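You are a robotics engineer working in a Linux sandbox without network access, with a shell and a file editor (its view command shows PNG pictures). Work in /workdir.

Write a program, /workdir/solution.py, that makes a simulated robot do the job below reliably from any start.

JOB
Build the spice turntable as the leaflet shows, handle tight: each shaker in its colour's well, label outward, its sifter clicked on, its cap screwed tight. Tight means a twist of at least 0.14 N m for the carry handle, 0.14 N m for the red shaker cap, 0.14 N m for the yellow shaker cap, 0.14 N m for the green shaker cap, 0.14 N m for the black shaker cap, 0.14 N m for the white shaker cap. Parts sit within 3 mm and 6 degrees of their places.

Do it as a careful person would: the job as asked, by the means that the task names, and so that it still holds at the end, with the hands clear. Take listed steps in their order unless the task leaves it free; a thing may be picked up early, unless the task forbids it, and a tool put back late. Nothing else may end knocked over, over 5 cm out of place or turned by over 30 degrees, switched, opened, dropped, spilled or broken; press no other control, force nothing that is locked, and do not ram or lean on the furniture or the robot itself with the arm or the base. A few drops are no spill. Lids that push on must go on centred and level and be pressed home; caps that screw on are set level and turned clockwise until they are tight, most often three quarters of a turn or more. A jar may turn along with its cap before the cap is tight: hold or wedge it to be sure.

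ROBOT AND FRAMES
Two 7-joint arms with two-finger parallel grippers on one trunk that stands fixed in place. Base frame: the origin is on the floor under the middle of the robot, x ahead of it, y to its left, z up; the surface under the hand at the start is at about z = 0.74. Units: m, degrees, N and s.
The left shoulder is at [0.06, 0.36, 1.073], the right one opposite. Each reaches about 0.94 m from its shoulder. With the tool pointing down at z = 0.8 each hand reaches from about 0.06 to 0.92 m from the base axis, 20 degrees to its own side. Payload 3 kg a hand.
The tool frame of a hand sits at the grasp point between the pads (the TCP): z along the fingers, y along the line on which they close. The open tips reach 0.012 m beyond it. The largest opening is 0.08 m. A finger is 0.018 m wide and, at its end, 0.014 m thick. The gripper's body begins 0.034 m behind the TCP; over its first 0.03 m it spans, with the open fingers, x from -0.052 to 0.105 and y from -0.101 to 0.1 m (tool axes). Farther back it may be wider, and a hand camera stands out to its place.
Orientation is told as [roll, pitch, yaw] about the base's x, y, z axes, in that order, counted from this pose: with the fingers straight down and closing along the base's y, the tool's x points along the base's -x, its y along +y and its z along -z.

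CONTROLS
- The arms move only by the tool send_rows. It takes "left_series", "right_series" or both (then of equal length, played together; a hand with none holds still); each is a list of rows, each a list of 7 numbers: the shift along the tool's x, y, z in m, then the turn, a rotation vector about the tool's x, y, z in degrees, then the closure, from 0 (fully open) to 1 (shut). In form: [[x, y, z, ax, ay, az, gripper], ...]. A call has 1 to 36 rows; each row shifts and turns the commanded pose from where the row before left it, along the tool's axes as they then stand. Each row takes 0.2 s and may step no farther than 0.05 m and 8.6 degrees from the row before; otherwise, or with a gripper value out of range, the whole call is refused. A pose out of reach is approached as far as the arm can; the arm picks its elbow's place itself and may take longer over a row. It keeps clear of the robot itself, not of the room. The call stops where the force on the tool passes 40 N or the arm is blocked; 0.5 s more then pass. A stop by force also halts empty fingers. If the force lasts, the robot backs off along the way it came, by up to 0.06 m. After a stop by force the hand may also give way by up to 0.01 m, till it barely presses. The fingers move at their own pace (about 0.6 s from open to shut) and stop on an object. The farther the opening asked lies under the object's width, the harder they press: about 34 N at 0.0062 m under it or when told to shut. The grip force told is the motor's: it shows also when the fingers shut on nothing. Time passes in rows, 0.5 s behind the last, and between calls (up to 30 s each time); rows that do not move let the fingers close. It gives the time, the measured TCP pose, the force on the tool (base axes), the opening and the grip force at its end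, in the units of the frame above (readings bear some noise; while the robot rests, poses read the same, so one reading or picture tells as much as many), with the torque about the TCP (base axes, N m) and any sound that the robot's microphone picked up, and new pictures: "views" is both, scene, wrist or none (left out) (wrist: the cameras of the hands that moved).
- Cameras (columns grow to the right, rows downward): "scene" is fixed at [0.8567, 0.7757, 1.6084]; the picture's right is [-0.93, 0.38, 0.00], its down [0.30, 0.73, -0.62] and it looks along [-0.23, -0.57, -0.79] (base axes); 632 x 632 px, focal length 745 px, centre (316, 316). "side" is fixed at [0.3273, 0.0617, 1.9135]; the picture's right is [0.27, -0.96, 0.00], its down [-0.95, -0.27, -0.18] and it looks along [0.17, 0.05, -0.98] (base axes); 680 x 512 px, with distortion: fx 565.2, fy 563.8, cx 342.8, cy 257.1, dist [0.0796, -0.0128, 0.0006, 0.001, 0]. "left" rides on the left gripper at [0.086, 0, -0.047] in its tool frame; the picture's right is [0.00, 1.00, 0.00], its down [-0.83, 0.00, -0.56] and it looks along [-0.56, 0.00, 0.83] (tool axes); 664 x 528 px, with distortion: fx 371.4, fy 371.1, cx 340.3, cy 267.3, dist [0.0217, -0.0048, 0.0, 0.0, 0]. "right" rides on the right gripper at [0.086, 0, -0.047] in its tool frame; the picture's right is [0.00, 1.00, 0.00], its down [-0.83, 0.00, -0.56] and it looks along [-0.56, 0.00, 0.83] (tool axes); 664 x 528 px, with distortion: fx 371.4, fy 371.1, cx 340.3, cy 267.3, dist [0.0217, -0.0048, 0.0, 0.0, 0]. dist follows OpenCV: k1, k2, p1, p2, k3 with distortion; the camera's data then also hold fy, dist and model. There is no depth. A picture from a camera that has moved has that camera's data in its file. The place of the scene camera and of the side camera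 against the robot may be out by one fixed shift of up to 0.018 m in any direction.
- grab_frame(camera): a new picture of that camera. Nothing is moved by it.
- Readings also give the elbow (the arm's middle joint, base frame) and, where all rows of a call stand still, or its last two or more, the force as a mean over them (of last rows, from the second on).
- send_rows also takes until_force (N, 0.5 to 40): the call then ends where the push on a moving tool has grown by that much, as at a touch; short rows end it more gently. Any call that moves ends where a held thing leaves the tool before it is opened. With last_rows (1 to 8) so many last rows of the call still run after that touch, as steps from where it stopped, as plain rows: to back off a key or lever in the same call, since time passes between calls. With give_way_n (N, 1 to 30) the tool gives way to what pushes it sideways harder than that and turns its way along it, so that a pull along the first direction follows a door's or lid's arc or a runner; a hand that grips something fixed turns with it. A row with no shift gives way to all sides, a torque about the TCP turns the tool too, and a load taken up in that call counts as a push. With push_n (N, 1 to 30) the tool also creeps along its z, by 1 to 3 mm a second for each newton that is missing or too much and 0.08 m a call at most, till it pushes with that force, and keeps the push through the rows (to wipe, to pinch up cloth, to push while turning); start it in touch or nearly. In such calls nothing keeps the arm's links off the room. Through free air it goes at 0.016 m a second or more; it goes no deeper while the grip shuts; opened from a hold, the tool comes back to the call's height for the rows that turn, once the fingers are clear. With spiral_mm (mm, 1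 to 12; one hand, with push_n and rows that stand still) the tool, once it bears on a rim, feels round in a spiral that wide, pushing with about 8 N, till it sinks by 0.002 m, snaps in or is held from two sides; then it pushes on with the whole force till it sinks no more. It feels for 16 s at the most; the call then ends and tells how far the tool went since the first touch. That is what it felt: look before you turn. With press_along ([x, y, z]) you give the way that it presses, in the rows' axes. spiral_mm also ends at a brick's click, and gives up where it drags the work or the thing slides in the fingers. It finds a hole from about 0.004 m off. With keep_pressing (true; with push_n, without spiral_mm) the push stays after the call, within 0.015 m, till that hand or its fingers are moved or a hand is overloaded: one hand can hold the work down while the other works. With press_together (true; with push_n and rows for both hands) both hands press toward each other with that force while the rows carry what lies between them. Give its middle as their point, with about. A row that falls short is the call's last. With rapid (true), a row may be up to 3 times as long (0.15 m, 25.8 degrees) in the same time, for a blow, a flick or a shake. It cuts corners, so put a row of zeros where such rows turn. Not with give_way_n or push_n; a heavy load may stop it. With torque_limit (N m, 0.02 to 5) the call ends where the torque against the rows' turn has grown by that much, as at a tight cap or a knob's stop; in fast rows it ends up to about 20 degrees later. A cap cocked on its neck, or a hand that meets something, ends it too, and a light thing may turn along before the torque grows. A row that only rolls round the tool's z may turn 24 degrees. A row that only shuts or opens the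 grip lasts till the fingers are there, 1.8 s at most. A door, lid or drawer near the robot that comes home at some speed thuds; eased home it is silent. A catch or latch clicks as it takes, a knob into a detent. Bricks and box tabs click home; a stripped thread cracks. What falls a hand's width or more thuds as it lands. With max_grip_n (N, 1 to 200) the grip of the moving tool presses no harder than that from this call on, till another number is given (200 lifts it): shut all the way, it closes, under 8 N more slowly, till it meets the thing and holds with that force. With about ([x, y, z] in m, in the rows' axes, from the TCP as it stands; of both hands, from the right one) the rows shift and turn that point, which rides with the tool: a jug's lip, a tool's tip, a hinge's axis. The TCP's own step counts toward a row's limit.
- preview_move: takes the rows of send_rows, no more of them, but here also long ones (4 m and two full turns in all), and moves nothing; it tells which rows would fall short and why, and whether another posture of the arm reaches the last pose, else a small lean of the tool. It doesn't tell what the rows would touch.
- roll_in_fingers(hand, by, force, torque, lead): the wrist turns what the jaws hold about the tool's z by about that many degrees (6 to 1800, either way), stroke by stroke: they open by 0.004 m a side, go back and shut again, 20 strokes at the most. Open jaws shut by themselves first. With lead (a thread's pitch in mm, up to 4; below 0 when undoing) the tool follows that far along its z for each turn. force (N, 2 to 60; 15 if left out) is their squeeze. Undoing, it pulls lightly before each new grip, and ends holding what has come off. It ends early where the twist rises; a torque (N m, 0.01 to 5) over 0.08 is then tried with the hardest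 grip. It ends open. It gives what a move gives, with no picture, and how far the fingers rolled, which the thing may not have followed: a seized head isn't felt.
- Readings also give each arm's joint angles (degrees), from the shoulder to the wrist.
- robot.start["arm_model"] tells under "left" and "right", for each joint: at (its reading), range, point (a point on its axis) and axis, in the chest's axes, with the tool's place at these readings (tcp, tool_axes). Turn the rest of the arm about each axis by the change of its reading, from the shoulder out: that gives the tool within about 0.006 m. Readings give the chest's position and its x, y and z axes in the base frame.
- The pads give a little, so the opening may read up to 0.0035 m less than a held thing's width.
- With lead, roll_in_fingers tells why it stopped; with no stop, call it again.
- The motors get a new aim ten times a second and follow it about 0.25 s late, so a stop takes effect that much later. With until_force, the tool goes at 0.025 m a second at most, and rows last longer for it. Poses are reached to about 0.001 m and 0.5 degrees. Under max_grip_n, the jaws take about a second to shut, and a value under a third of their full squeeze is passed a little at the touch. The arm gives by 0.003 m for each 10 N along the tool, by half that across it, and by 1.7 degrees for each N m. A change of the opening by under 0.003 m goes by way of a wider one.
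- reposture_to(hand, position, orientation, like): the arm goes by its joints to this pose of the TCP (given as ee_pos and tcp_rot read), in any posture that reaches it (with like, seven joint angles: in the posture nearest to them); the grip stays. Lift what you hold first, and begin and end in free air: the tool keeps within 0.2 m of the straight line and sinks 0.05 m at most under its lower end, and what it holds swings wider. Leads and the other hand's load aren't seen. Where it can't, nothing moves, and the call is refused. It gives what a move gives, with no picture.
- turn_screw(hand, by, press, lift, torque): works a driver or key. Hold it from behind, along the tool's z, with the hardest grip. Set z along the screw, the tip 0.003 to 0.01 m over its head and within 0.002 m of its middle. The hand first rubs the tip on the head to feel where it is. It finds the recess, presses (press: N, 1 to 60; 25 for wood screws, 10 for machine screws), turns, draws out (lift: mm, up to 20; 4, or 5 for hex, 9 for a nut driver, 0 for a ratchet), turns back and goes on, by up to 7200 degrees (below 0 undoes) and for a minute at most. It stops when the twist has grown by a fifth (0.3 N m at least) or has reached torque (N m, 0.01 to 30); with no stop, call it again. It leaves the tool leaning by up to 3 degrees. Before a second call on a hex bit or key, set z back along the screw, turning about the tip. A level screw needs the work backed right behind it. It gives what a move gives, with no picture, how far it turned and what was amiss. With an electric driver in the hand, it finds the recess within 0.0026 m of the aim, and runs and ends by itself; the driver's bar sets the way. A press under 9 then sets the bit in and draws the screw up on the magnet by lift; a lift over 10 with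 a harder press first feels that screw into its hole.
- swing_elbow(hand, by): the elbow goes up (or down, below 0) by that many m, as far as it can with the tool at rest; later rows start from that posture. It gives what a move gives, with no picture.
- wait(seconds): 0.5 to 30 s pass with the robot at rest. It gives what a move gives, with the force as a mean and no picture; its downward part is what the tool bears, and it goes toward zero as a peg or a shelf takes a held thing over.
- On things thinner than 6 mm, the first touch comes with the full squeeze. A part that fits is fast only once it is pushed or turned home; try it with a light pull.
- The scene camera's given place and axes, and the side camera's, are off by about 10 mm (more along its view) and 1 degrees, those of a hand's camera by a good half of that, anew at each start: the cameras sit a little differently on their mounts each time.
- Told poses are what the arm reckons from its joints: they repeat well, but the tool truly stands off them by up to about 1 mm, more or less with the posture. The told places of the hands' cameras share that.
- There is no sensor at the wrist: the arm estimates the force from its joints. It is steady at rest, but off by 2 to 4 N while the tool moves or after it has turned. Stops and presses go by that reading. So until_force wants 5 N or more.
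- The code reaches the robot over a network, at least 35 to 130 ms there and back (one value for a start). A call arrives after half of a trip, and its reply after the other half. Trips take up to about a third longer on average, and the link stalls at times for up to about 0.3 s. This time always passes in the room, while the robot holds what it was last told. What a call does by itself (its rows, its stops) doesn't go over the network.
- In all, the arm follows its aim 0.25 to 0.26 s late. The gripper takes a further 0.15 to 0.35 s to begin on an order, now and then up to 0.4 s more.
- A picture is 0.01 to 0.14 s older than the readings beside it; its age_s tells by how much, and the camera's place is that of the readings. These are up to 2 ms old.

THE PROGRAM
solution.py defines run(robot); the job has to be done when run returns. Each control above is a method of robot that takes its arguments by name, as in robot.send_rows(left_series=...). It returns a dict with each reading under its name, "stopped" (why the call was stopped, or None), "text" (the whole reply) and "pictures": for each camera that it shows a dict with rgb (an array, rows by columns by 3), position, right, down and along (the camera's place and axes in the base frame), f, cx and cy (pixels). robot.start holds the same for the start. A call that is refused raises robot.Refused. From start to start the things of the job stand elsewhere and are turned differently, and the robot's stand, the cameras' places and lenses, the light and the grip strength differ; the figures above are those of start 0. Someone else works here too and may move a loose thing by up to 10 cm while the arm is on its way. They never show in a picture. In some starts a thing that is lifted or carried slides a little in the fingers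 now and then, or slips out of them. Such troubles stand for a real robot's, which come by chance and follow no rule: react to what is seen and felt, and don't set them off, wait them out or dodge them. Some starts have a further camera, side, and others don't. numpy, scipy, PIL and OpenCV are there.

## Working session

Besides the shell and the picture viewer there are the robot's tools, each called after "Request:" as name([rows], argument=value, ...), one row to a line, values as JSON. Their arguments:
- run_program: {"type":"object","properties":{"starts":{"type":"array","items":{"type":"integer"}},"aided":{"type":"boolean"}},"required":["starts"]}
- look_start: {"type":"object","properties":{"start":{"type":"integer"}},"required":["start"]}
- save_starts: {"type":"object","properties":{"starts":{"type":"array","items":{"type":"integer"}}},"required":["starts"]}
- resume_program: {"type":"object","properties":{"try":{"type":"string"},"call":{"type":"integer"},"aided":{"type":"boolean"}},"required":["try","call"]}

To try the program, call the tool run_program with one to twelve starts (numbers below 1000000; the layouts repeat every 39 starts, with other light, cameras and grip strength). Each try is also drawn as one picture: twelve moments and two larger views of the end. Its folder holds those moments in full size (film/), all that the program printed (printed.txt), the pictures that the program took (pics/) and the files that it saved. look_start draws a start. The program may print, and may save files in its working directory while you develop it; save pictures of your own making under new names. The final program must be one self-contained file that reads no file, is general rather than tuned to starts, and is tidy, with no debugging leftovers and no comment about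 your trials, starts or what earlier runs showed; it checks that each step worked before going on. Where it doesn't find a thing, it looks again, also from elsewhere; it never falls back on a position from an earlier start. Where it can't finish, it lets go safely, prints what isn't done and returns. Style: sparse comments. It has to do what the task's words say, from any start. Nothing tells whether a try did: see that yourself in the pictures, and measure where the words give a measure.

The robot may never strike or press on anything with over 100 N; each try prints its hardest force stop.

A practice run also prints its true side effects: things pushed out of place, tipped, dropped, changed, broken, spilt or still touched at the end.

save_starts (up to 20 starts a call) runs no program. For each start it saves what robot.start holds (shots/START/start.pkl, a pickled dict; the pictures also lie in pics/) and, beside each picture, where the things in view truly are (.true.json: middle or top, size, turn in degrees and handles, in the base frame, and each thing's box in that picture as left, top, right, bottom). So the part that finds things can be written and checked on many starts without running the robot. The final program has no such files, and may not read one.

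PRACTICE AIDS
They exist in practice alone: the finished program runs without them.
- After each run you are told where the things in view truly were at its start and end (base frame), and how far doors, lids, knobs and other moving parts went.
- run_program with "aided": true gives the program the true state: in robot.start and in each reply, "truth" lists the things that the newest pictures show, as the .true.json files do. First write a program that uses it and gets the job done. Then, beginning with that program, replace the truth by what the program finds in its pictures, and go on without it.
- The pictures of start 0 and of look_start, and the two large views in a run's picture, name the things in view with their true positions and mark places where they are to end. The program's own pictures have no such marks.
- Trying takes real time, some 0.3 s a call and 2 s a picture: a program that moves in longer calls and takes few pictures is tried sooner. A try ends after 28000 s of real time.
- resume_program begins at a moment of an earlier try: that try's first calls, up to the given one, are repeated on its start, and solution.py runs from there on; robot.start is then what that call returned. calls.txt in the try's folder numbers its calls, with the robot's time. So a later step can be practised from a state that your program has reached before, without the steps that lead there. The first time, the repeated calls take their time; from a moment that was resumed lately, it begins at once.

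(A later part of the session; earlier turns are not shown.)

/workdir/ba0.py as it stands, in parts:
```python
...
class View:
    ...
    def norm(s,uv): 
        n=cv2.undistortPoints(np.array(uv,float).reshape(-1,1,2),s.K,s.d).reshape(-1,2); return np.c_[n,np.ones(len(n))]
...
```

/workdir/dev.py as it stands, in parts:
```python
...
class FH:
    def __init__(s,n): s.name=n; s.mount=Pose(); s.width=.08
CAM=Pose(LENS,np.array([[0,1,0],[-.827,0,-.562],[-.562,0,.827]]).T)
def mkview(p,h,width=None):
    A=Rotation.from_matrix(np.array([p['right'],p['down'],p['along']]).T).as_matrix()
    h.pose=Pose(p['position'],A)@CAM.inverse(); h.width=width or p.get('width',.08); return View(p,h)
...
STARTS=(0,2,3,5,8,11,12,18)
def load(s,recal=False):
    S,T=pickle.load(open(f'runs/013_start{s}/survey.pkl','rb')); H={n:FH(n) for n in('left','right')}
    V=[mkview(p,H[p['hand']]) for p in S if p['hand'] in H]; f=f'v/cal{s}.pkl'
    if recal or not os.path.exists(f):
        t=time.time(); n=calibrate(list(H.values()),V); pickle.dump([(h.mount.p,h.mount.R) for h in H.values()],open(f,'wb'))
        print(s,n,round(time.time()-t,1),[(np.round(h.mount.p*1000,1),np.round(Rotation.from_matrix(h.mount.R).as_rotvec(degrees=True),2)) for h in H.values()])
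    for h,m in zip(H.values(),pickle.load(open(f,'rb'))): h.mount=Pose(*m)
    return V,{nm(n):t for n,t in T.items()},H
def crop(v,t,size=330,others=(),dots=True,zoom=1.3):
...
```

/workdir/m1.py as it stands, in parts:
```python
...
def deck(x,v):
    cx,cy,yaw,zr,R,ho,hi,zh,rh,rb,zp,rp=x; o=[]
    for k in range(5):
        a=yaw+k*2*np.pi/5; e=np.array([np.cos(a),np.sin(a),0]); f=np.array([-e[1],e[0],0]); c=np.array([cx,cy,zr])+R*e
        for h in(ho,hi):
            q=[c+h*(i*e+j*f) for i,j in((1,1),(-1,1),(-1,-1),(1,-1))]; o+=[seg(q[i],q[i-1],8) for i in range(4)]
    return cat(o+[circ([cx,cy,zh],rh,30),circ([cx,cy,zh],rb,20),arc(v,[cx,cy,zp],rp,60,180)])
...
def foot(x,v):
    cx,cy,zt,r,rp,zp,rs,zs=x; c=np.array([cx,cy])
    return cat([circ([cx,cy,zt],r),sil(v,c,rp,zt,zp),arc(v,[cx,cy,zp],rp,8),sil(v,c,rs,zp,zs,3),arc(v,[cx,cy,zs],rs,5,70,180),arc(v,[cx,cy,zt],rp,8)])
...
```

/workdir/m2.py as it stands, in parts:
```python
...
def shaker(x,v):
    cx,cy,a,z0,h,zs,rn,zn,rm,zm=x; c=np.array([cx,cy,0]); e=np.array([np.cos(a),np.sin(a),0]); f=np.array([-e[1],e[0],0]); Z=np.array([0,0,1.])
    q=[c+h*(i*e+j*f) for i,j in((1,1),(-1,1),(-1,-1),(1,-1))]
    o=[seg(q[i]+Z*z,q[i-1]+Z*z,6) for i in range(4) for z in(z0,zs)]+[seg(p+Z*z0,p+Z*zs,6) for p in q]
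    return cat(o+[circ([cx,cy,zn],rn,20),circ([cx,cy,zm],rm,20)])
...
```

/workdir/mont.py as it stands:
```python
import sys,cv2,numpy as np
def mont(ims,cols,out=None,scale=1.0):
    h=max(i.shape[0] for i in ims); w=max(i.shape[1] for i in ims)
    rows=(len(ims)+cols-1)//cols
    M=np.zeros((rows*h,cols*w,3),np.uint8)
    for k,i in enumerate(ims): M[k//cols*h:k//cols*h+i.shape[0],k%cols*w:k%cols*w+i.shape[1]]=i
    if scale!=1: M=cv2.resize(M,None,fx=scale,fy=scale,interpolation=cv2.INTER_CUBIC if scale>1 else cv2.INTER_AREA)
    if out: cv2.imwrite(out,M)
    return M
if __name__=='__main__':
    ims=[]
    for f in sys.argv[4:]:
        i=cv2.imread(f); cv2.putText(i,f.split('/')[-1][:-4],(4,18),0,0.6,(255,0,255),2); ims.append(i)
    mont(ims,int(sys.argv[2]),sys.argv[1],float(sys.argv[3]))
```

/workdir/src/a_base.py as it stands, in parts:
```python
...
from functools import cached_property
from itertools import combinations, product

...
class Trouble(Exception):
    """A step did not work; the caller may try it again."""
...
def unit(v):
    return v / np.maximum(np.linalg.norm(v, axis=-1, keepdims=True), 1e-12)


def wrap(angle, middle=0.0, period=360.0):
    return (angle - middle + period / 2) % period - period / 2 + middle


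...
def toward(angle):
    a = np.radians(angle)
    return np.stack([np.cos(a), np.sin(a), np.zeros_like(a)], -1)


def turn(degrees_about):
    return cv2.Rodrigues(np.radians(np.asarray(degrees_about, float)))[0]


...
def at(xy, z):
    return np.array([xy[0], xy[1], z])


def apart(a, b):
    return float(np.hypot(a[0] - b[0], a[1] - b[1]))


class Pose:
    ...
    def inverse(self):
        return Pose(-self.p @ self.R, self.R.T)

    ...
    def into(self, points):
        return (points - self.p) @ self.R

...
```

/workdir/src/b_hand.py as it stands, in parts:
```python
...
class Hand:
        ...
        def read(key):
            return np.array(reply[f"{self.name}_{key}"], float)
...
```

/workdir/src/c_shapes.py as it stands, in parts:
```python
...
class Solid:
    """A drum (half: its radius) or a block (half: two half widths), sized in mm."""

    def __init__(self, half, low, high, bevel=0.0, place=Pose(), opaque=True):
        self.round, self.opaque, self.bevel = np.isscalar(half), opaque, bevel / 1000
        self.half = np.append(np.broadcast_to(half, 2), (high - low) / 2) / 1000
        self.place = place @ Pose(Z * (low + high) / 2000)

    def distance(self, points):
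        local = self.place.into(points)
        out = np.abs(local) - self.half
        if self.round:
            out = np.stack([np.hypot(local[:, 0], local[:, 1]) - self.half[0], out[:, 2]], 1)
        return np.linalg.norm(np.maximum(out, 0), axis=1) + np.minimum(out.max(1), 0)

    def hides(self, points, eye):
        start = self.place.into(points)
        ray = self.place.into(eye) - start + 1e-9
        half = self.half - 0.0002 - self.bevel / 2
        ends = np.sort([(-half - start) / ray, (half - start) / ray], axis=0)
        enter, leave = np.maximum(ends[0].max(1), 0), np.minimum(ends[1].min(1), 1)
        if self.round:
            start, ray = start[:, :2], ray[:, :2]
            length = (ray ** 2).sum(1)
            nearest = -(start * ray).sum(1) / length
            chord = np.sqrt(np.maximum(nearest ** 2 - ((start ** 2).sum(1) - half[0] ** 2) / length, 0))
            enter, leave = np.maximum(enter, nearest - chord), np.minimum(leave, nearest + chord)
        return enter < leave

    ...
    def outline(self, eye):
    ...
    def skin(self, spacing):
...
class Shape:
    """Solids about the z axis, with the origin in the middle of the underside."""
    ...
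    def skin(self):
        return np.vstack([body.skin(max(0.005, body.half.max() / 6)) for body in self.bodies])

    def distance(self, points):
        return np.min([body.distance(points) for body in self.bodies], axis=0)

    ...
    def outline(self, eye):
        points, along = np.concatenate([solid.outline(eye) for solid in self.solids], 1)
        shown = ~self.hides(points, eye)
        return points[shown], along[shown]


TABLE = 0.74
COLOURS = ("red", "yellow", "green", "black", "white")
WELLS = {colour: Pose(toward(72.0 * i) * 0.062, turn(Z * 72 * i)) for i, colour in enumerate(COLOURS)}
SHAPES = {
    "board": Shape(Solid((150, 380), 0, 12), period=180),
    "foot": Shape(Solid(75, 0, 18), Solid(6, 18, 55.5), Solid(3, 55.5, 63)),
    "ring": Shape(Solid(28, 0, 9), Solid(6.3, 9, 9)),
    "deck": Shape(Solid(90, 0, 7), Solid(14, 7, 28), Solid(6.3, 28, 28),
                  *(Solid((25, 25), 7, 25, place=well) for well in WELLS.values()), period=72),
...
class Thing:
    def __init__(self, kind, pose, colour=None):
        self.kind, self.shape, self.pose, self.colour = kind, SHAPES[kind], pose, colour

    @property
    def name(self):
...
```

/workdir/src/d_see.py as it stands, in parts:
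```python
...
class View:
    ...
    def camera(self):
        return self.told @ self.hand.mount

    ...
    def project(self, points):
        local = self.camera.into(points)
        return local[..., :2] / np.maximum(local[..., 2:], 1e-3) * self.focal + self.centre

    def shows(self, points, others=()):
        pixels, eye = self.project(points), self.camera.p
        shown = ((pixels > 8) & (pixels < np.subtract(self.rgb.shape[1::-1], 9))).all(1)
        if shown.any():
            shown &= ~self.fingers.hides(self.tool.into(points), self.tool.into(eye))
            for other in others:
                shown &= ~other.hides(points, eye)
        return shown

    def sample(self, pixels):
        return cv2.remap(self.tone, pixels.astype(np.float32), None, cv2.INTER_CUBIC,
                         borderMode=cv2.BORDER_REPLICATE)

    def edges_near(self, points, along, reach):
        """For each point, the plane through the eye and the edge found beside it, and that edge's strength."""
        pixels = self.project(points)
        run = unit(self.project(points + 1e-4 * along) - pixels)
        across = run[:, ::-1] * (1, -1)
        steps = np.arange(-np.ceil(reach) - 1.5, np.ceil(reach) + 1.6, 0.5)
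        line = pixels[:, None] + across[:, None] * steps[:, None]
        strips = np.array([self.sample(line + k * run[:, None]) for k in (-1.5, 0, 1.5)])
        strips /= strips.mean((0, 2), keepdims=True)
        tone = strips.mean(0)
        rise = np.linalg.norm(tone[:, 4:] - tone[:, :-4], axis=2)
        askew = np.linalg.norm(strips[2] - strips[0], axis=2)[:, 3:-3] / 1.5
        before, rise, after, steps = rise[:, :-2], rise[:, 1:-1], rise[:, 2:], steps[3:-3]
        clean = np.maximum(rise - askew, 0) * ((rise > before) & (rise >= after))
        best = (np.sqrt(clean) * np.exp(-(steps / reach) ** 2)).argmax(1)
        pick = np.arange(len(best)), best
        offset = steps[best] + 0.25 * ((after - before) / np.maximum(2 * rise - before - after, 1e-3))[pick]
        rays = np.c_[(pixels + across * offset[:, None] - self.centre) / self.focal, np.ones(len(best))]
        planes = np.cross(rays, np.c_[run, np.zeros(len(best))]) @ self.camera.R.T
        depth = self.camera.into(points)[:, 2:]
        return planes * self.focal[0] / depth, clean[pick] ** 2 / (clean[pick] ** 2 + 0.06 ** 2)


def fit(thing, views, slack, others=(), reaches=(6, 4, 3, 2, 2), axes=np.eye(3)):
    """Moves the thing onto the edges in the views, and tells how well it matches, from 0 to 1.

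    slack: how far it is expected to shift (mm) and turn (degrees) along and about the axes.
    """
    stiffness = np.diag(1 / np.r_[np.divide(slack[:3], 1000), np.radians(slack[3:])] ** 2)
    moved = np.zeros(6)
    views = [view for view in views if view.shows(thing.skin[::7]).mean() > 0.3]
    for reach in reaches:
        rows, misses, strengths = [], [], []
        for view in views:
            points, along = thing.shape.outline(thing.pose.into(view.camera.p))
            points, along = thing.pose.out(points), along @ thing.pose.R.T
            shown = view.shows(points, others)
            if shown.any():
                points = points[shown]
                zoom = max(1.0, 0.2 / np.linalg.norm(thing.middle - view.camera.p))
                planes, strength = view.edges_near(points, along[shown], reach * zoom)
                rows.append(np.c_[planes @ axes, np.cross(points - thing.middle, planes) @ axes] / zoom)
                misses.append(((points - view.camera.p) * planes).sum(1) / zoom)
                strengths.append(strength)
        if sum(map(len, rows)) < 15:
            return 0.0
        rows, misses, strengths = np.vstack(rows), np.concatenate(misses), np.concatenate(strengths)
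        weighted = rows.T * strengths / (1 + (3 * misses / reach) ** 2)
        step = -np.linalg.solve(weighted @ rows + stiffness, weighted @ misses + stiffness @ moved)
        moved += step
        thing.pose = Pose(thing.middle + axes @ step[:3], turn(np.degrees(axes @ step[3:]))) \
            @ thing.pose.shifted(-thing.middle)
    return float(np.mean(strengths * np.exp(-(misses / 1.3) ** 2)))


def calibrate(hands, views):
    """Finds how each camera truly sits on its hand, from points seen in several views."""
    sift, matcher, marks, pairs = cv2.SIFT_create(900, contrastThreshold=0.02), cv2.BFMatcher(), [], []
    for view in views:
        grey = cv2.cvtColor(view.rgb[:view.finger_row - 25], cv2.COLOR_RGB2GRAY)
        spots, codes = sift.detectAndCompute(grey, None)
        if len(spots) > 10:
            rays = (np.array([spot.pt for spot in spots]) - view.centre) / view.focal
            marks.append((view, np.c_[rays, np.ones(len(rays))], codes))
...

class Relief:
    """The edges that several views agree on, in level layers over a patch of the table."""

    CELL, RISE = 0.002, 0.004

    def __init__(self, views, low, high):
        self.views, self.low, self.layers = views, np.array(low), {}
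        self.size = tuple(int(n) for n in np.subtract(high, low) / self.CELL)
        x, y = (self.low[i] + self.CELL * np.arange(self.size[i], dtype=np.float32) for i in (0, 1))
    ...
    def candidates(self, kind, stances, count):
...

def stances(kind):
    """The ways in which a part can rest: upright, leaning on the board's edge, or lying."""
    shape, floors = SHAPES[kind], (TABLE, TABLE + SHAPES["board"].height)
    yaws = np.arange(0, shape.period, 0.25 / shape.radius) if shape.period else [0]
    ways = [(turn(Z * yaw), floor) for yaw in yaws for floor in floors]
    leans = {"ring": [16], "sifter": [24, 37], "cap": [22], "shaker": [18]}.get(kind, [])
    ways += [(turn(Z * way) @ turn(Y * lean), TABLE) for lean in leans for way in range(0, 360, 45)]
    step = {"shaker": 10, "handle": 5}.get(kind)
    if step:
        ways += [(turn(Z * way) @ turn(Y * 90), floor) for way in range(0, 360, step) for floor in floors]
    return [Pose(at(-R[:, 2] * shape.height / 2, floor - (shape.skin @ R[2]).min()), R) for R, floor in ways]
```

```bash
cd /workdir && python3 - <<'E'
s=open('src/c_shapes.py').read()
s=s.replace('''bevel=0.0, place=Pose(), opaque=True):
        self.round, self.opaque, self.bevel = np.isscalar(half), opaque, bevel / 1000''','''bevel=0.0, place=Pose(), opaque=True, drawn=True):
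        self.round, self.opaque, self.drawn, self.bevel = np.isscalar(half), opaque, drawn, bevel / 1000''')
s=s.replace("[solid.outline(eye) for solid in self.solids], 1)","[solid.outline(eye) for solid in self.solids if solid.drawn], 1)")
s=s.replace('''    "foot": Shape''','''    "leaflet": Shape(Solid((148.5, 210), 0, 0), Solid((148.5, 210), -180, 0, opaque=False, drawn=False)),
    "foot": Shape''')
s=s.replace('''        self.kind, self.shape, self.pose, self.colour = kind, SHAPES[kind], pose, colour
''','''        self.kind, self.shape, self.pose, self.colour = kind, SHAPES[kind], pose, colour
        self.match = 0.0
''')
s=s.replace('''    def hides(self, points, eye):
        sight = unit''','''    def overlaps(self, other):
        return apart(self.middle, other.middle) < 0.3 and min(
            a.distance(np.vstack([b.skin, b.middle])).min() for a, b in ((self, other), (other, self))) < -0.004

    def hides(self, points, eye):
        sight = unit''')
open('src/c_shapes.py','w').write(s)
s=open('src/d_see.py').read()
s=s.replace("""    views = [view for view in views if view.shows(thing.skin[::7]).mean() > 0.3]
""","""    rim = thing.pose.out(thing.shape.outline(thing.pose.into(Z * 100))[0])
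    views = [view for view in views if view.shows(rim).mean() > 0.2]
""")
s=s.replace("""        if sum(map(len, rows)) < 15:
            return 0.0
""","""        if sum(map(len, rows)) < 15:
            thing.match = 0.0
            return thing
""").replace("""    return float(np.mean(strengths * np.exp(-(misses / 1.3) ** 2)))
""","""    thing.match = float(np.mean(strengths * np.exp(-(misses / 1.3) ** 2)))
    return thing
""")
a=s.index('def calibrate'); b=s.index('class Relief')
s=s[:a]+'''def calibrate(hands, views, foot):
    """Finds how each camera truly sits on its hand, from points seen in several views."""
    sift, matcher, marks, pairs = cv2.SIFT_create(1500, contrastThreshold=0.02), cv2.BFMatcher(), [], []
    top = foot.pose.out(Z * 0.018)
    for view in views:
        grey = cv2.cvtColor(view.rgb[:view.finger_row - 25], cv2.COLOR_RGB2GRAY)
        spots, codes = sift.detectAndCompute(grey, None)
        if len(spots) > 10:
            marks.append((view, view.rays(np.array([spot.pt for spot in spots]) - 0.25), codes))
    for (a, rays_a, codes_a), (b, rays_b, codes_b) in combinations(marks, 2):
        same = np.array([(best.queryIdx, best.trainIdx) for best, second in matcher.knnMatch(codes_a, codes_b, 2)
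                         if best.distance < 0.7 * second.distance])
        if len(same) > 8 and np.linalg.norm(a.told.p - b.told.p) > 0.03:
            rays_a, rays_b = rays_a[same[:, 0]], rays_b[same[:, 1]]
            on_foot = np.linalg.norm(a.meet(rays_a, top[2]) - top, axis=1) < 0.065
            pairs.append((a, b, rays_a, rays_b, on_foot))

    def misses(offsets):
        for hand, offset in zip(hands, offsets.reshape(-1, 6)):
            hand.mount = Pose(offset[:3] * 0.01, turn(offset[3:]))
        found = [offsets]
        for a, b, rays_a, rays_b, on_foot in pairs:
            between = a.camera.inverse() @ b.camera
            essential = np.cross(between.p, between.R.T).T
            lines_a, lines_b = rays_b @ essential.T, rays_a @ essential
            scale = np.sqrt((lines_a[:, :2] ** 2 + lines_b[:, :2] ** 2).sum(1))
            found.append((a.focal[0] * (rays_a * lines_a).sum(1) / scale)[~on_foot])
            found.append(700 * (a.meet(rays_a, top[2]) - b.meet(rays_b, top[2]))[on_foot, :2].ravel())
        return np.concatenate(found)

    offsets = np.zeros(6 * len(hands))
    for pixels in (6.0, 2.0, 0.7):
        offsets = least_squares(misses, offsets, loss="cauchy", f_scale=pixels, xtol=1e-3).x
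    return int((np.abs(misses(offsets)) < 1).sum())


'''+s[b:]
s=s.replace('''    def shows(self, points''','''    def rays(self, pixels):
        return np.c_[(pixels - self.centre) / self.focal, np.ones(len(pixels))]

    def meet(self, rays, height):
        rays = rays @ self.camera.R.T
        return self.camera.p + rays * (height - self.camera.p[2]) / rays[:, 2:]

    def shows(self, points''').replace("rays = np.c_[(pixels + across * offset[:, None] - self.centre) / self.focal, np.ones(len(best))]","rays = self.rays(pixels + across * offset[:, None])")
s=s[:s.index('def stances')]
open('src/d_see.py','w').write(s)
E
cat > src/e_scene.py <<'E'
# ---------------------------------------------------------------- finding things

BOARD = TABLE + SHAPES["board"].height
LOOSE = (5, 5, 3, 8, 8, 8)
LEANS = {"ring": (16,), "sifter": (24, 37), "cap": (22,), "shaker": (18,)}
# log(red / green), log(blue / green) and log(brightness / the picture's) for each colour
PLASTIC = np.array([(1.0, -0.15, -0.2), (0.2, -1.2, 0.2), (-0.6, -0.6, -0.2), (0, -0.05, -0.6), (0, -0.05, 0.5)])
SPICES = np.array([(0.6, -0.2, -0.1), (0.2, -0.9, 0.3), (-0.1, -0.5, -0.1), (0.05, -0.1, -0.3), (0.05, -0.2, 0.4)])


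def rested(kind, R, xy, floor):
    shape = SHAPES[kind]
    return Pose(at(xy[:2] - R[:2, 2] * shape.height / 2, floor - (shape.skin @ R[2]).min()), R)


def stances(kind):
    """The ways in which a part can rest: upright, leaning on the board's edge, or lying."""
    shape, floors = SHAPES[kind], (TABLE, BOARD)
    yaws = np.arange(0, shape.period, 0.25 / shape.radius) if shape.period else [0]
    ways = list(product(yaws, [0], floors)) + list(product(range(0, 360, 45), LEANS.get(kind, ()), [TABLE]))
    if kind in ("shaker", "handle"):
        ways += product(range(0, 360, 10 if kind == "shaker" else 5), [90], floors)
    return [rested(kind, turn(Z * yaw) @ turn(Y * lean), Z, floor) for yaw, lean, floor in ways]


def paint(points, views, others=()):
    seen = []
    for view in views:
        shown = view.shows(points, others)
        if shown.mean() > 0.6:
            red, green, blue = rgb = np.median(view.sample(view.project(points[shown])[None])[0], axis=0)
            seen.append(np.log([red / green, blue / green, rgb.mean() / view.tone[:view.finger_row:8, ::8].mean()]))
    return np.median(seen, axis=0) if seen else np.zeros(3)


def colour_of(thing, views, others=()):
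    spice = thing.kind == "shaker"
    ring = toward(np.arange(0, 360, 20.0)) * (0.008 if spice else 0.0135) + Z * thing.shape.height * 0.7
    thing.paint = seen = paint(thing.pose.out(ring), views, others)
    return COLOURS[np.linalg.norm((seen - (SPICES if spice else PLASTIC)) * (1, 1, 0.6), axis=1).argmin()]


def turn_to_colours(deck, views):
    """Turns the deck's frame so that each well is where its colour is seen."""
    ring = toward(np.arange(0, 360, 30.0)) * 0.012 + Z * 0.025
    seen = np.array([paint((deck.pose @ well).out(ring), views) for well in WELLS.values()])
    steps = min(range(5), key=lambda step: np.abs(np.roll(seen, -step, axis=0) - PLASTIC).sum())
    deck.pose = deck.pose @ Pose(R=turn(Z * 72 * steps))


class Scene:
    """What is known of the things on the table."""

    def __init__(self):
        self.things = {}

    def __getitem__(self, name):
        return self.things[name]

    def others(self, *names):
        return [thing for name, thing in self.things.items() if name not in names]

    def off_board(self, point):
        """The way from the nearest place on the board to the point."""
        board = self["board"].pose
        local, half = board.into(point) * (1, 1, 0), SHAPES["board"].solids[0].half
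        return board.R @ (local - np.clip(local, -half + 0.008, half - 0.008))

    def find_furniture(self, views, relief):
        poses = [Pose(Z * TABLE, turn(Z * yaw)) for yaw in np.arange(-6, 6.1, 0.5)]
        board = max((fit(thing, views, (5, 5, 0.1, 0.01, 0.01, 1)) for thing in relief.candidates("board", poses, 2)),
                    key=attrgetter("match"), default=None)
        if board is None:
            raise Trouble("the board is not to be seen")
        cards = [board.pose @ Pose(X * 0.156, turn(-Y * slope)) @ Pose(X * 0.1485) for slope in range(42, 72, 3)]
        self.things["board"] = board
        self.things["leaflet"] = max((fit(Thing("leaflet", card), views, (5, 5, 5, 0.1, 2, 0.5), reaches=(10, 6, 4, 2))
                                      for card in cards), key=attrgetter("match"))

    def polish(self, thing, views):
        """The best fit among the poses that look much like the thing's own."""
        kind, R, poses = thing.kind, thing.pose.R, []
        away = self.off_board(thing.middle)
        if thing.pose.tilt > 60:
            floor = TABLE if away.any() else BOARD
            poses = [rested(kind, turn(Z * flip) @ R, thing.middle + thing.pose.axis * slide, floor)
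                     for flip in (0, 180) for slide in (-0.014, -0.007, 0, 0.007, 0.014)]
        elif 0 < np.linalg.norm(away) < thing.shape.radius + 0.01 and kind in LEANS:
            for lean in np.arange(LEANS[kind][0] - 4, LEANS[kind][-1] + 5, 4):
                R = turn(np.cross(Z, unit(away)) * lean) @ turn(Z * thing.pose.yaw)
                top = thing.pose.out(Z * thing.shape.height)
                poses += [rested(kind, R, xy, TABLE) for xy in (thing.middle, top - R[:, 2] * thing.shape.height / 2)]
        others = self.others(thing.name)
        return max((fit(Thing(kind, pose, thing.colour), views, LOOSE, others, (4, 3, 2, 2))
                    for pose in [thing.pose] + poses), key=attrgetter("match"))

    def find(self, names, views, relief):
        """Looks for the named things, and returns the names of those not found."""
        for name in names:
            self.things.pop(name, None)
        doubtful = []

        def admit(thing):
            if not any(thing.overlaps(other) for other in self.others("board")):
                if thing.kind in COLOURED:
                    thing.colour = colour_of(thing, views, self.others())
                if thing.kind == "deck":
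                    turn_to_colours(thing, views)
                if thing.name in names:
                    self.things.setdefault(thing.name, thing)

        for kind in ("foot", "deck", "ring", "cap", "handle", "sifter", "shaker"):
            wanted = {name for name in names if name.endswith(kind)}
            for thing in relief.candidates(kind, stances(kind), 40) if wanted else ():
                if wanted <= set(self.things):
                    break
                if any(thing.overlaps(other) for other in self.others("board")):
                    continue
                if fit(thing, views, LOOSE, self.others()).match > 0.2:
                    thing = self.polish(thing, views)
                    admit(thing) if thing.match > 0.45 else doubtful.append(thing)
        for thing in sorted(doubtful, key=attrgetter("match"), reverse=True):
            if thing.match > 0.33:
                admit(thing)
        return [name for name in names if name not in self.things]


E
sed -i 's/^from itertools import combinations, product/from itertools import combinations, product\nfrom operator import attrgetter/' src/a_base.py
sed -i 's/^WELLS = /COLOURED = ("shaker", "sifter", "cap")\nPARTS = ["foot", "ring", "deck", *(f"{colour} {kind}" for kind in COLOURED for colour in COLOURS), "handle"]\nWELLS = /' src/c_shapes.py
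sed -i "s/n=calibrate(list(H.values()),V)/n=calibrate(list(H.values()),V,Thing('foot',Pose(at(T['turntable foot']['centre'],.752))))/" dev.py
cat > t6.py <<'E'
from dev import *
from multiprocessing import Pool
cv2.setNumThreads(1)
def one(s):
    V,T,H=load(s,len(sys.argv)>1); t0=time.time(); R=Relief(V,(.28,-.5),(1.0,.8)); S=Scene(); S.find_furniture(V,R); miss=S.find(PARTS,V,R)
    K=sorted(S.others('board','leaflet'),key=lambda k:k.match)
    o=f"{s} {time.time()-t0:.0f}s miss {miss} leaf {S['leaflet'].pose.tilt:.0f} {S['leaflet'].match:.2f} min {[(k.name,round(k.match,2)) for k in K[:3]]}"; E=[]
    for n,t in T.items():
        if n in miss: continue
        k=S[n]; e=(k.middle-t['centre'])*1000; E.append(e); dy=wrap(k.pose.yaw-t['yaw']+90,0,360 if n=='deck' else 90)*(k.shape.period>0)*(t['tilt']<5)
        if np.linalg.norm(e)>2.2 or abs(k.pose.tilt-t['tilt'])>4 or abs(dy)>2: o+=f"\n     {n} {np.round(e,1)} {k.pose.tilt:.0f} {t['tilt']} {dy:.0f} {k.match:.2f}"
    print(o,np.round(np.mean(E,0),1),np.round(np.std(E,0),1))
    pickle.dump({n:(k.pose.p,k.pose.R) for n,k in S.things.items()},open(f'v/scene{s}.pkl','wb'))
    return [(k.name if k.kind=='shaker' else k.colour,k.paint) for k in K if k.colour]
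out=sum(Pool(2).map(one,STARTS),[])
for n in sorted({n for n,f in out}):
    F=np.array([f for m,f in out if m==n]); print(n,len(F),np.round(F.min(0),2),np.round(np.median(F,0),2),np.round(F.max(0),2))
E
time OMP_NUM_THREADS=1 python3 t6.py 1 2>&1 | sed 's/array//g'
```

```text
multiprocessing.pool.RemoteTraceback: 
"""
Traceback (most recent call last):
  File "/workdir/t6.py", line 5, in one
    V,T,H=load(s,len(sys.argv)>1); t0=time.time(); R=Relief(V,(.28,-.5),(1.0,.8)); S=Scene(); S.find_furniture(V,R); miss=S.find(PARTS,V,R)
                                                                                              ~~~~~~~~~~~~~~~~^^^^^
  File "<string>", line 640, in find_furniture
  File "<string>", line 640, in <genexpr>
  File "<string>", line 444, in fit
  File "<string>", line 404, in shows
ValueError: operands could not be broadcast together with shapes (1,2) (1,3) (1,2) 
"""

The above exception was the direct cause of the following exception:

Traceback (most recent call last):
  File "/workdir/t6.py", line 15, in <module>
    out=sum(Pool(2).map(one,STARTS),[])
            ~~~~~~~~~~~^^^^^^^^^^^^
ValueError: operands could not be broadcast together with shapes (1,2) (1,3) (1,2) 
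0 11627 5.9 [(([ 0.2, -3.7, -1. ]), ([-0.13,  0.51,  0.13])), (([ -4.7,  -4.4, -12.3]), ([ 0.72, -0.35,  0.13]))]
3 7715 4.4 [(([ 3.1, -7.5,  2.7]), ([-0.16, -0.14, -0.07])), (([ 0.3,  2.6, -5.6]), ([-0.07,  0.12, -0.07]))]
5 10658 3.8 [(([-3.5,  1. , -0.2]), ([-0.83,  0.01,  0.66])), (([-5.1, -2.5, -7.5]), ([-0.05, -0.59, -0.25]))]
8 6393 5.7 [(([-3.9, -5. ,  5.2]), ([ 0.53, -0.1 ,  0.44])), (([-8.4, -5.6,  3.1]), ([ 0.01,  0.2 , -0.38]))]
11 9904 5.0 [(([ 1.4, -3.5, -5.8]), ([-1.04,  0.87,  0.23])), (([ 0.3,  1.4, -7.8]), ([-1.08, -0.21, -0.16]))]
12 8943 4.0 [(([3.3, 3.3, 1.6]), ([ 0.02, -0.4 ,  0.11])), (([ 1.2,  7. , -0.5]), ([ 0.31, -0.12,  0.1 ]))]
real	0m37.982s
user	0m58.863s
sys	0m1.492s
```

```bash
cd /workdir && sed -i 's/Solid((148.5, 210), -180, 0, opaque=False, drawn=False)/Solid((148.5, 210), -180, 0, drawn=False)/' src/c_shapes.py && time OMP_NUM_THREADS=1 python3 t6.py 1 2>&1 | sed 's/array//g' | grep -v '^[0-9]* [0-9]* [0-9.]* \[((' | tail -50
```

```text
2 22s miss ['yellow shaker', 'yellow sifter'] leaf 56 0.66 min [('red shaker', 0.47), ('green shaker', 0.48), ('black shaker', 0.54)]
     green shaker [100.7 314.9  32.4] 0 90 0 0.48
     white shaker [ 0.5 -0.9  3.2] 1 0 1 0.60
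     yellow cap [-0.2 -1.5  2.7] 1 0 0 0.81 [ 7.8 21.8  3.2] [25.8 81.3  8.2]
5 17s miss [] leaf 62 0.62 min [('black shaker', 0.45), ('green shaker', 0.5), ('white shaker', 0.53)]
     foot [ 0.4  0.3 -2.2] 0 0 -0 0.63 [ 0.4 -0.2 -0.6] [0.3 0.3 0.8]
11 23s miss ['yellow shaker'] leaf 59 0.61 min [('black sifter', 0.49), ('red shaker', 0.51), ('black shaker', 0.51)]
     green shaker [-175.9  300.   -11.1] 1 0 5 0.53
     black sifter [-0.6  2.2 -1.4] 18 0 -0 0.49 [-12.1  20.4  -0.5] [43.8 74.7  3. ]
18 18s miss [] leaf 51 0.58 min [('red shaker', 0.45), ('green shaker', 0.46), ('black shaker', 0.47)]
     foot [ 0.2 -0.5 -2.3] 0 0 -0 0.62
     red shaker [0.8 0.2 0.4] 0 0 3 0.45
     white shaker [-1.9 -0.5  2.3] 0 0 -0 0.66 [-0.4 -0.5 -0.2] [0.8 0.3 0.9]
0 17s miss ['yellow shaker'] leaf 44 0.56 min [('black shaker', 0.39), ('green shaker', 0.53), ('red shaker', 0.57)]
     green shaker [289.4 176.2   9.9] 1 17 -0 0.53
     black shaker [1.1 0.9 0.5] 1 0 3 0.39 [19.5 11.9  0.7] [72.1 43.9  2.5]
3 18s miss ['yellow shaker'] leaf 67 0.62 min [('green shaker', 0.48), ('white shaker', 0.5), ('black shaker', 0.55)]
     green shaker [-114.2  366.5   11.3] 0 0 27 0.48 [-7.7 24.7  0.7] [28.5 91.4  2.9]
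8 21s miss ['black shaker'] leaf 64 0.58 min [('green shaker', 0.4), ('yellow shaker', 0.45), ('white shaker', 0.49)] [-0.1 -0.2 -0.6] [0.4 0.4 0.8]
12 18s miss ['white shaker'] leaf 52 0.70 min [('red shaker', 0.47), ('yellow shaker', 0.49), ('green shaker', 0.52)] [-0.2  0.4 -0.3] [0.3 0.4 0.7]
black 16 [-0.02 -0.11 -0.95] [ 0.04 -0.04 -0.66] [ 0.13  0.05 -0.16]
black shaker 7 [-0.01 -0.12 -0.35] [ 0.06 -0.08 -0.22] [ 0.09 -0.05 -0.09]
green 16 [-0.78 -0.81 -0.46] [-0.62 -0.6  -0.16] [-0.54 -0.51  0.02]
green shaker 8 [-0.12 -0.55 -0.14] [-0.02 -0.48  0.03] [ 0.22 -0.3   0.27]
red 16 [ 0.79 -0.21 -0.41] [ 1.04 -0.13 -0.23] [ 1.4  -0.05  0.17]
red shaker 8 [ 0.44 -0.33 -0.19] [ 0.6  -0.19 -0.03] [ 0.77 -0.13  0.17]
white 16 [-0.02 -0.64  0.38] [ 0.01 -0.06  0.55] [ 0.08 -0.    0.83]
white shaker 7 [ 0.   -0.22  0.27] [ 0.03 -0.18  0.34] [ 0.08 -0.15  0.66]
yellow 15 [ 0.07 -1.69  0.14] [ 0.16 -1.42  0.31] [ 0.21 -0.71  0.47]
yellow shaker 4 [ 0.13 -0.86  0.17] [ 0.14 -0.61  0.29] [ 0.21 -0.58  0.48]
real	1m35.616s
user	3m3.388s
sys	0m2.707s
```

```bash
cd /workdir && python3 - <<'E'
s=open('src/e_scene.py').read()
s=s.replace("LOOSE = (5, 5, 3, 8, 8, 8)","LOOSE = (5, 5, 3, 8, 8, 8)\nLEVEL = (5, 5, 0.5, 0.02, 0.02, 8)")
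s=s.replace("SPICES = np.array([(0.6, -0.2, -0.1), (0.2, -0.9, 0.3), (-0.1, -0.5, -0.1), (0.05, -0.1, -0.3), (0.05, -0.2, 0.4)])",
"SPICES = np.array([(0.6, -0.15, 0.0), (0.14, -0.62, 0.3), (-0.11, -0.38, -0.1), (0.04, -0.05, -0.2), (0.02, -0.14, 0.45)])")
s=s.replace("PLASTIC = np.array([(1.0, -0.15, -0.2), (0.2, -1.2, 0.2), (-0.6, -0.6, -0.2), (0, -0.05, -0.6), (0, -0.05, 0.5)])",
"PLASTIC = np.array([(0.95, -0.1, -0.2), (0.13, -1.05, 0.3), (-0.6, -0.55, -0.15), (0.02, -0.02, -0.6), (0.0, -0.03, 0.55)])")
s=s.replace("""    return COLOURS[np.linalg.norm((seen - (SPICES if spice else PLASTIC)) * (1, 1, 0.6), axis=1).argmin()]
""","""    hues, shades = np.hsplit(SPICES if spice else PLASTIC, [2])
    hues = hues * np.clip(hues @ seen[:2] / (hues ** 2).sum(1), 0.6, 1.6)[:, None]
    return COLOURS[np.linalg.norm(np.c_[hues - seen[:2], 0.4 * (shades - seen[2])], axis=1).argmin()]
""")
s=s.replace("""            seen.append(np.log([red / green, blue / green, rgb.mean() / view.tone[:view.finger_row:8, ::8].mean()]))""","""            shade = rgb.mean() / view.tone[:view.finger_row:8, ::8].mean()
            seen.append(np.log([red / green, blue / green, shade]) - view.hand.cast)""")
s=s.replace("range(42, 72, 3)","range(36, 80, 3)")
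a=s.index('    def polish'); b=s.index('    def find(self')
s=s[:a]+'''    def polish(self, thing, views):
        """The best fit among the poses that look much like the thing's own."""
        kind, pose, shape = thing.kind, thing.pose, thing.shape
        away, top = self.off_board(thing.middle), pose.out(Z * shape.height)
        on_edge = 0 < np.linalg.norm(away) < shape.radius + 0.01
        floors = (TABLE, BOARD) if on_edge else (TABLE if away.any() else BOARD,)
        trials = [(pose, LOOSE)]
        if pose.tilt > 60:
            for flip, slide, floor in product((0, 180), np.linspace(-0.014, 0.014, 5), floors):
                trials.append((rested(kind, turn(Z * flip) @ pose.R, thing.middle + pose.axis * slide, floor), LOOSE))
        else:
            for yaw, floor in product((-6, 0, 6) if kind == "shaker" else (0,), floors):
                trials.append((rested(kind, turn(Z * (pose.yaw + yaw)), thing.middle, floor), LEVEL))
            for lean in range(LEANS[kind][0] - 4, LEANS[kind][-1] + 5, 4) if on_edge and kind in LEANS else ():
                R = turn(np.cross(Z, unit(away)) * lean) @ turn(Z * pose.yaw)
                trials += [(rested(kind, R, xy, TABLE), LOOSE) for xy in (thing.middle, top - R[:, 2] * shape.height / 2)]
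        fits = [fit(Thing(kind, start, thing.colour), views, slack, self.others(thing.name), (4, 3, 2, 2))
                for start, slack in trials]
        return max(fits, key=lambda trial: trial.match + 0.06 * (trial.pose.tilt < 0.1))

'''+s[b:]
s=s.replace('''class Scene:''','''def print_on_faces(shaker, views, others=()):
    """How much print each of a shaker's four faces shows; nan for a face that was not seen well."""
    across, up = np.meshgrid(np.linspace(-0.013, 0.013, 27), np.linspace(0.012, 0.054, 43))
    patch = np.c_[np.full(across.size, 0.021), across.ravel(), up.ravel()]
    prints = []
    for side in range(4):
        face = shaker.pose @ Pose(R=turn(Z * 90 * side))
        points, seen = face.out(patch), []
        for view in views:
            sight = view.camera.p - points.mean(0)
            sharpness = unit(sight) @ face.R[:, 0] / np.linalg.norm(sight)
            if sharpness > 1.0 and unit(sight) @ face.R[:, 0] > 0.3 and view.shows(points[::11], others).mean() > 0.95:
                grey = np.log(view.sample(view.project(points).reshape(43, 27, 2)).min(2))
                detail = cv2.GaussianBlur(grey, (0, 0), 1) - cv2.GaussianBlur(grey, (0, 0), 5)
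                seen.append((sharpness, np.abs(detail).mean()))
                DBG.append((shaker.name, side, sharpness, seen[-1][1], view.sample(view.project(points).reshape(43, 27, 2)) - 25))
        prints.append(np.median([amount for _, amount in sorted(seen)[-3:]]) if seen else np.nan)
    return np.array(prints)


class Scene:''')
open('src/e_scene.py','w').write(s)
s=open('dev.py').read()
s=s.replace("s.width=.08","s.width=.08; s.cast=np.zeros(3)").replace("    return V,{nm","    for h in H.values(): h.cast=paint(at(T['turntable foot']['centre'],.77)+toward(np.arange(0,360,10.))*.045,[v for v in V if v.hand is h])*(1,1,0)\n    return V,{nm")
s+='''
DBG=[]
def scene(s):
    S=Scene()
    for n,m in pickle.load(open(f'v/scene{s}.pkl','rb')).items(): w=n.split(); S.things[n]=Thing(w[-1],Pose(*m),w[0] if len(w)>1 else None)
    return S
'''
open('dev.py','w').write(s)
E
cat > t7.py <<'E'
from dev import *
P,N=[],[]
for s in STARTS:
    V,T,H=load(s); S=scene(s); print([h.cast.round(2) for h in H.values()],end='')
    for c in COLOURS:
        n=c+' shaker'
        if n not in S.things or T[n]['tilt']>30: continue
        k=S[n]; DBG.clear(); pr=print_on_faces(k,V,S.others(n)); side=round((T[n]['yaw']-90-k.pose.yaw)/90)%4
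        for d in DBG: (P if d[1]==side else N).append(d)
P.sort(key=lambda d:d[3]); N.sort(key=lambda d:-d[3]); print(len(P),len(N))
def im(d):
    i=cv2.resize(d[4].clip(0,255).astype(np.uint8)[::-1,:,::-1],None,fx=3,fy=3); cv2.putText(i,'%.3f'%d[3],(2,14),0,.5,(255,0,255),2);cv2.putText(i,'%.1f'%d[2],(2,124),0,.5,(255,0,255),1); return i
mont([im(d) for d in P[:16]+P[-4:]+N[:20]],20,'v/o.png')
E
time OMP_NUM_THREADS=1 python3 t6.py 2>&1 | sed 's/array//g' | tail -50; python3 t7.py | sed 's/array//g'
```

```text
2 20s miss [] leaf 59 0.66 min [('red shaker', 0.47), ('yellow shaker', 0.47), ('green shaker', 0.52)]
     yellow cap [ 0.1 -1.5  1.8] 0 0 0 0.79 [ 0.7 -0.6  0.5] [0.4 0.6 0.7]
5 19s miss [] leaf 62 0.62 min [('black shaker', 0.45), ('green shaker', 0.5), ('white shaker', 0.53)] [ 0.3 -0.1 -0.5] [0.3 0.3 0.7]
11 26s miss [] leaf 73 0.61 min [('green shaker', 0.49), ('red shaker', 0.51), ('black shaker', 0.51)]
     black sifter [-0.8  2.3  1. ] 0 0 -0 0.58 [-0.4  0.4  0.3] [0.4 0.6 0.6]
18 21s miss [] leaf 67 0.59 min [('green shaker', 0.46), ('red shaker', 0.47), ('black shaker', 0.47)]
     foot [ 0.2 -0.5 -2.3] 0 0 -0 0.62
     red shaker [1.  0.2 0.2] 0 0 4 0.47 [-0.4 -0.5 -0.1] [0.8 0.3 0.7]
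0 19s miss ['green shaker'] leaf 44 0.56 min [('black shaker', 0.42), ('yellow shaker', 0.51), ('red shaker', 0.56)] [0.2 0.1 0.1] [0.4 0.3 0.5]
3 19s miss [] leaf 74 0.66 min [('yellow shaker', 0.48), ('white shaker', 0.5), ('black shaker', 0.55)] [-0.1  0.3 -0.1] [0.4 0.2 0.7]
8 25s miss [] leaf 73 0.62 min [('green shaker', 0.42), ('yellow shaker', 0.45), ('black shaker', 0.47)] [-0.1 -0.2 -0.3] [0.4 0.3 0.7]
12 21s miss ['white shaker'] leaf 52 0.70 min [('red shaker', 0.47), ('yellow shaker', 0.49), ('green shaker', 0.51)] [-0.3  0.4 -0.3] [0.3 0.4 0.5]
black 16 [ 0.   -0.06 -0.89] [ 0.04 -0.02 -0.66] [ 0.06  0.03 -0.16]
black shaker 8 [-0.   -0.09 -0.35] [ 0.03 -0.07 -0.24] [ 0.05 -0.03  0.07]
green 16 [-0.77 -0.77 -0.46] [-0.62 -0.58 -0.16] [-0.54 -0.52  0.02]
green shaker 7 [-0.14 -0.44 -0.17] [-0.13 -0.4   0.  ] [-0.08 -0.26  0.06]
red 16 [ 0.77 -0.16 -0.41] [ 1.04 -0.12 -0.22] [ 1.32 -0.06  0.17]
red shaker 8 [ 0.37 -0.31 -0.19] [ 0.61 -0.17 -0.03] [ 0.74 -0.11  0.17]
white 16 [-0.02 -0.06  0.38] [ 0.01 -0.03  0.58] [0.03 0.01 0.83]
white shaker 7 [ 0.01 -0.21  0.27] [ 0.05 -0.18  0.34] [ 0.06 -0.14  0.67]
yellow 16 [ 0.05 -1.67  0.14] [ 0.15 -1.42  0.31] [ 0.2  -0.65  0.53]
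yellow shaker 8 [ 0.11 -0.81 -0.05] [ 0.14 -0.54  0.19] [ 0.17 -0.47  0.48]
[([ 0.05, -0.06,  0.  ]), ([ 0.01, -0.02,  0.  ])][([-0.06,  0.01,  0.  ]), ([-0.04,  0.  ,  0.  ])][([-0.02,  0.04,  0.  ]), ([-0.02, -0.  ,  0.  ])][([ 0.06, -0.06,  0.  ]), ([ 0.02, -0.02,  0.  ])][([ 0.01, -0.08,  0.  ]), ([-0.05, -0.03,  0.  ])][([0.03, 0.02, 0.  ]), ([ 0.08, -0.03,  0.  ])][([ 0.04, -0.07,  0.  ]), ([-0.01, -0.04,  0.  ])][([0.01, 0.  , 0.  ]), ([0.01, 0.01, 0.  ])]25 111
real	1m26.803s
user	2m49.121s
sys	0m1.687s
```

View /workdir/v/o.png

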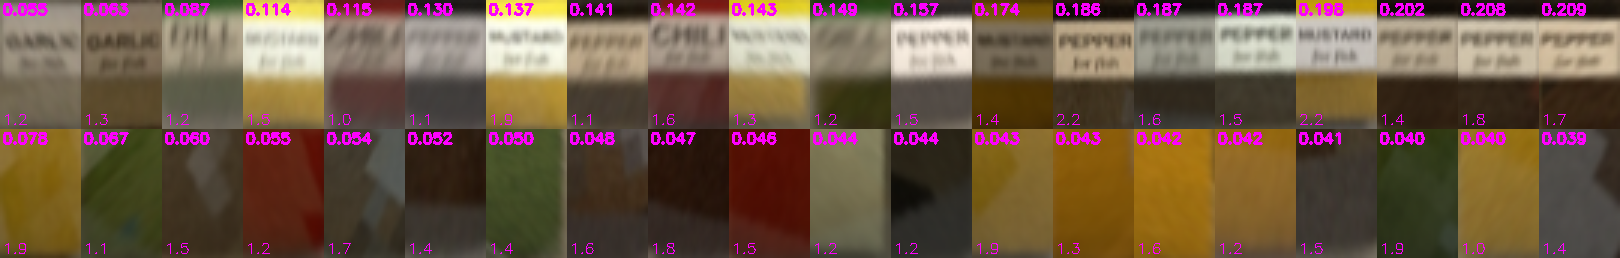

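```bash
cd /workdir && python3 - <<'E'
s=open('src/e_scene.py').read()
s=s.replace("""                detail = cv2.GaussianBlur(grey, (0, 0), 1) - cv2.GaussianBlur(grey, (0, 0), 5)
                seen.append((sharpness, np.abs(detail).mean()))
""","""                lines = grey.mean(1)
                dips = [min(lines[row - 6:row].max(), lines[row:row + 7].max()) - lines[row] for row in range(27, 34)]
                seen.append((sharpness, max(dips)))
""").replace("27, 2)).min(2))","27, 2)).mean(2))")
open('src/e_scene.py','w').write(s)
E
python3 t7.py >/dev/null; cat > t8.py <<'E'
from dev import *
ims=[]
for s in (0,2,3,5,8,11,12,18):
    S,T=pickle.load(open(f'runs/013_start{s}/survey.pkl','rb')); p=[p for p in S if p['tag']=='scene'][0]; v=mkview(p,FH('s')); b=scene(s)['board']; im=v.rgb[...,::-1].copy()
    for sl,c in((50,(255,0,0)),(60,(0,255,0)),(70,(0,0,255))):
        card=b.pose @ Pose(X * 0.156, turn(-Y * sl)); u=v.project(card.out(np.array([[0,-.21,0],[0,.21,0],[.297,.21,0],[.297,-.21,0]]))); cv2.polylines(im,[u.astype(np.int32)],True,c,1)
    ims.append(im)
M=mont(ims,4,None,.64); o=cv2.imread('v/o.png'); cv2.imwrite('v/o.png',np.vstack([o[:,:1600],M[:,:1600]]))
E
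python3 t8.py
```

```text
(no output)
```

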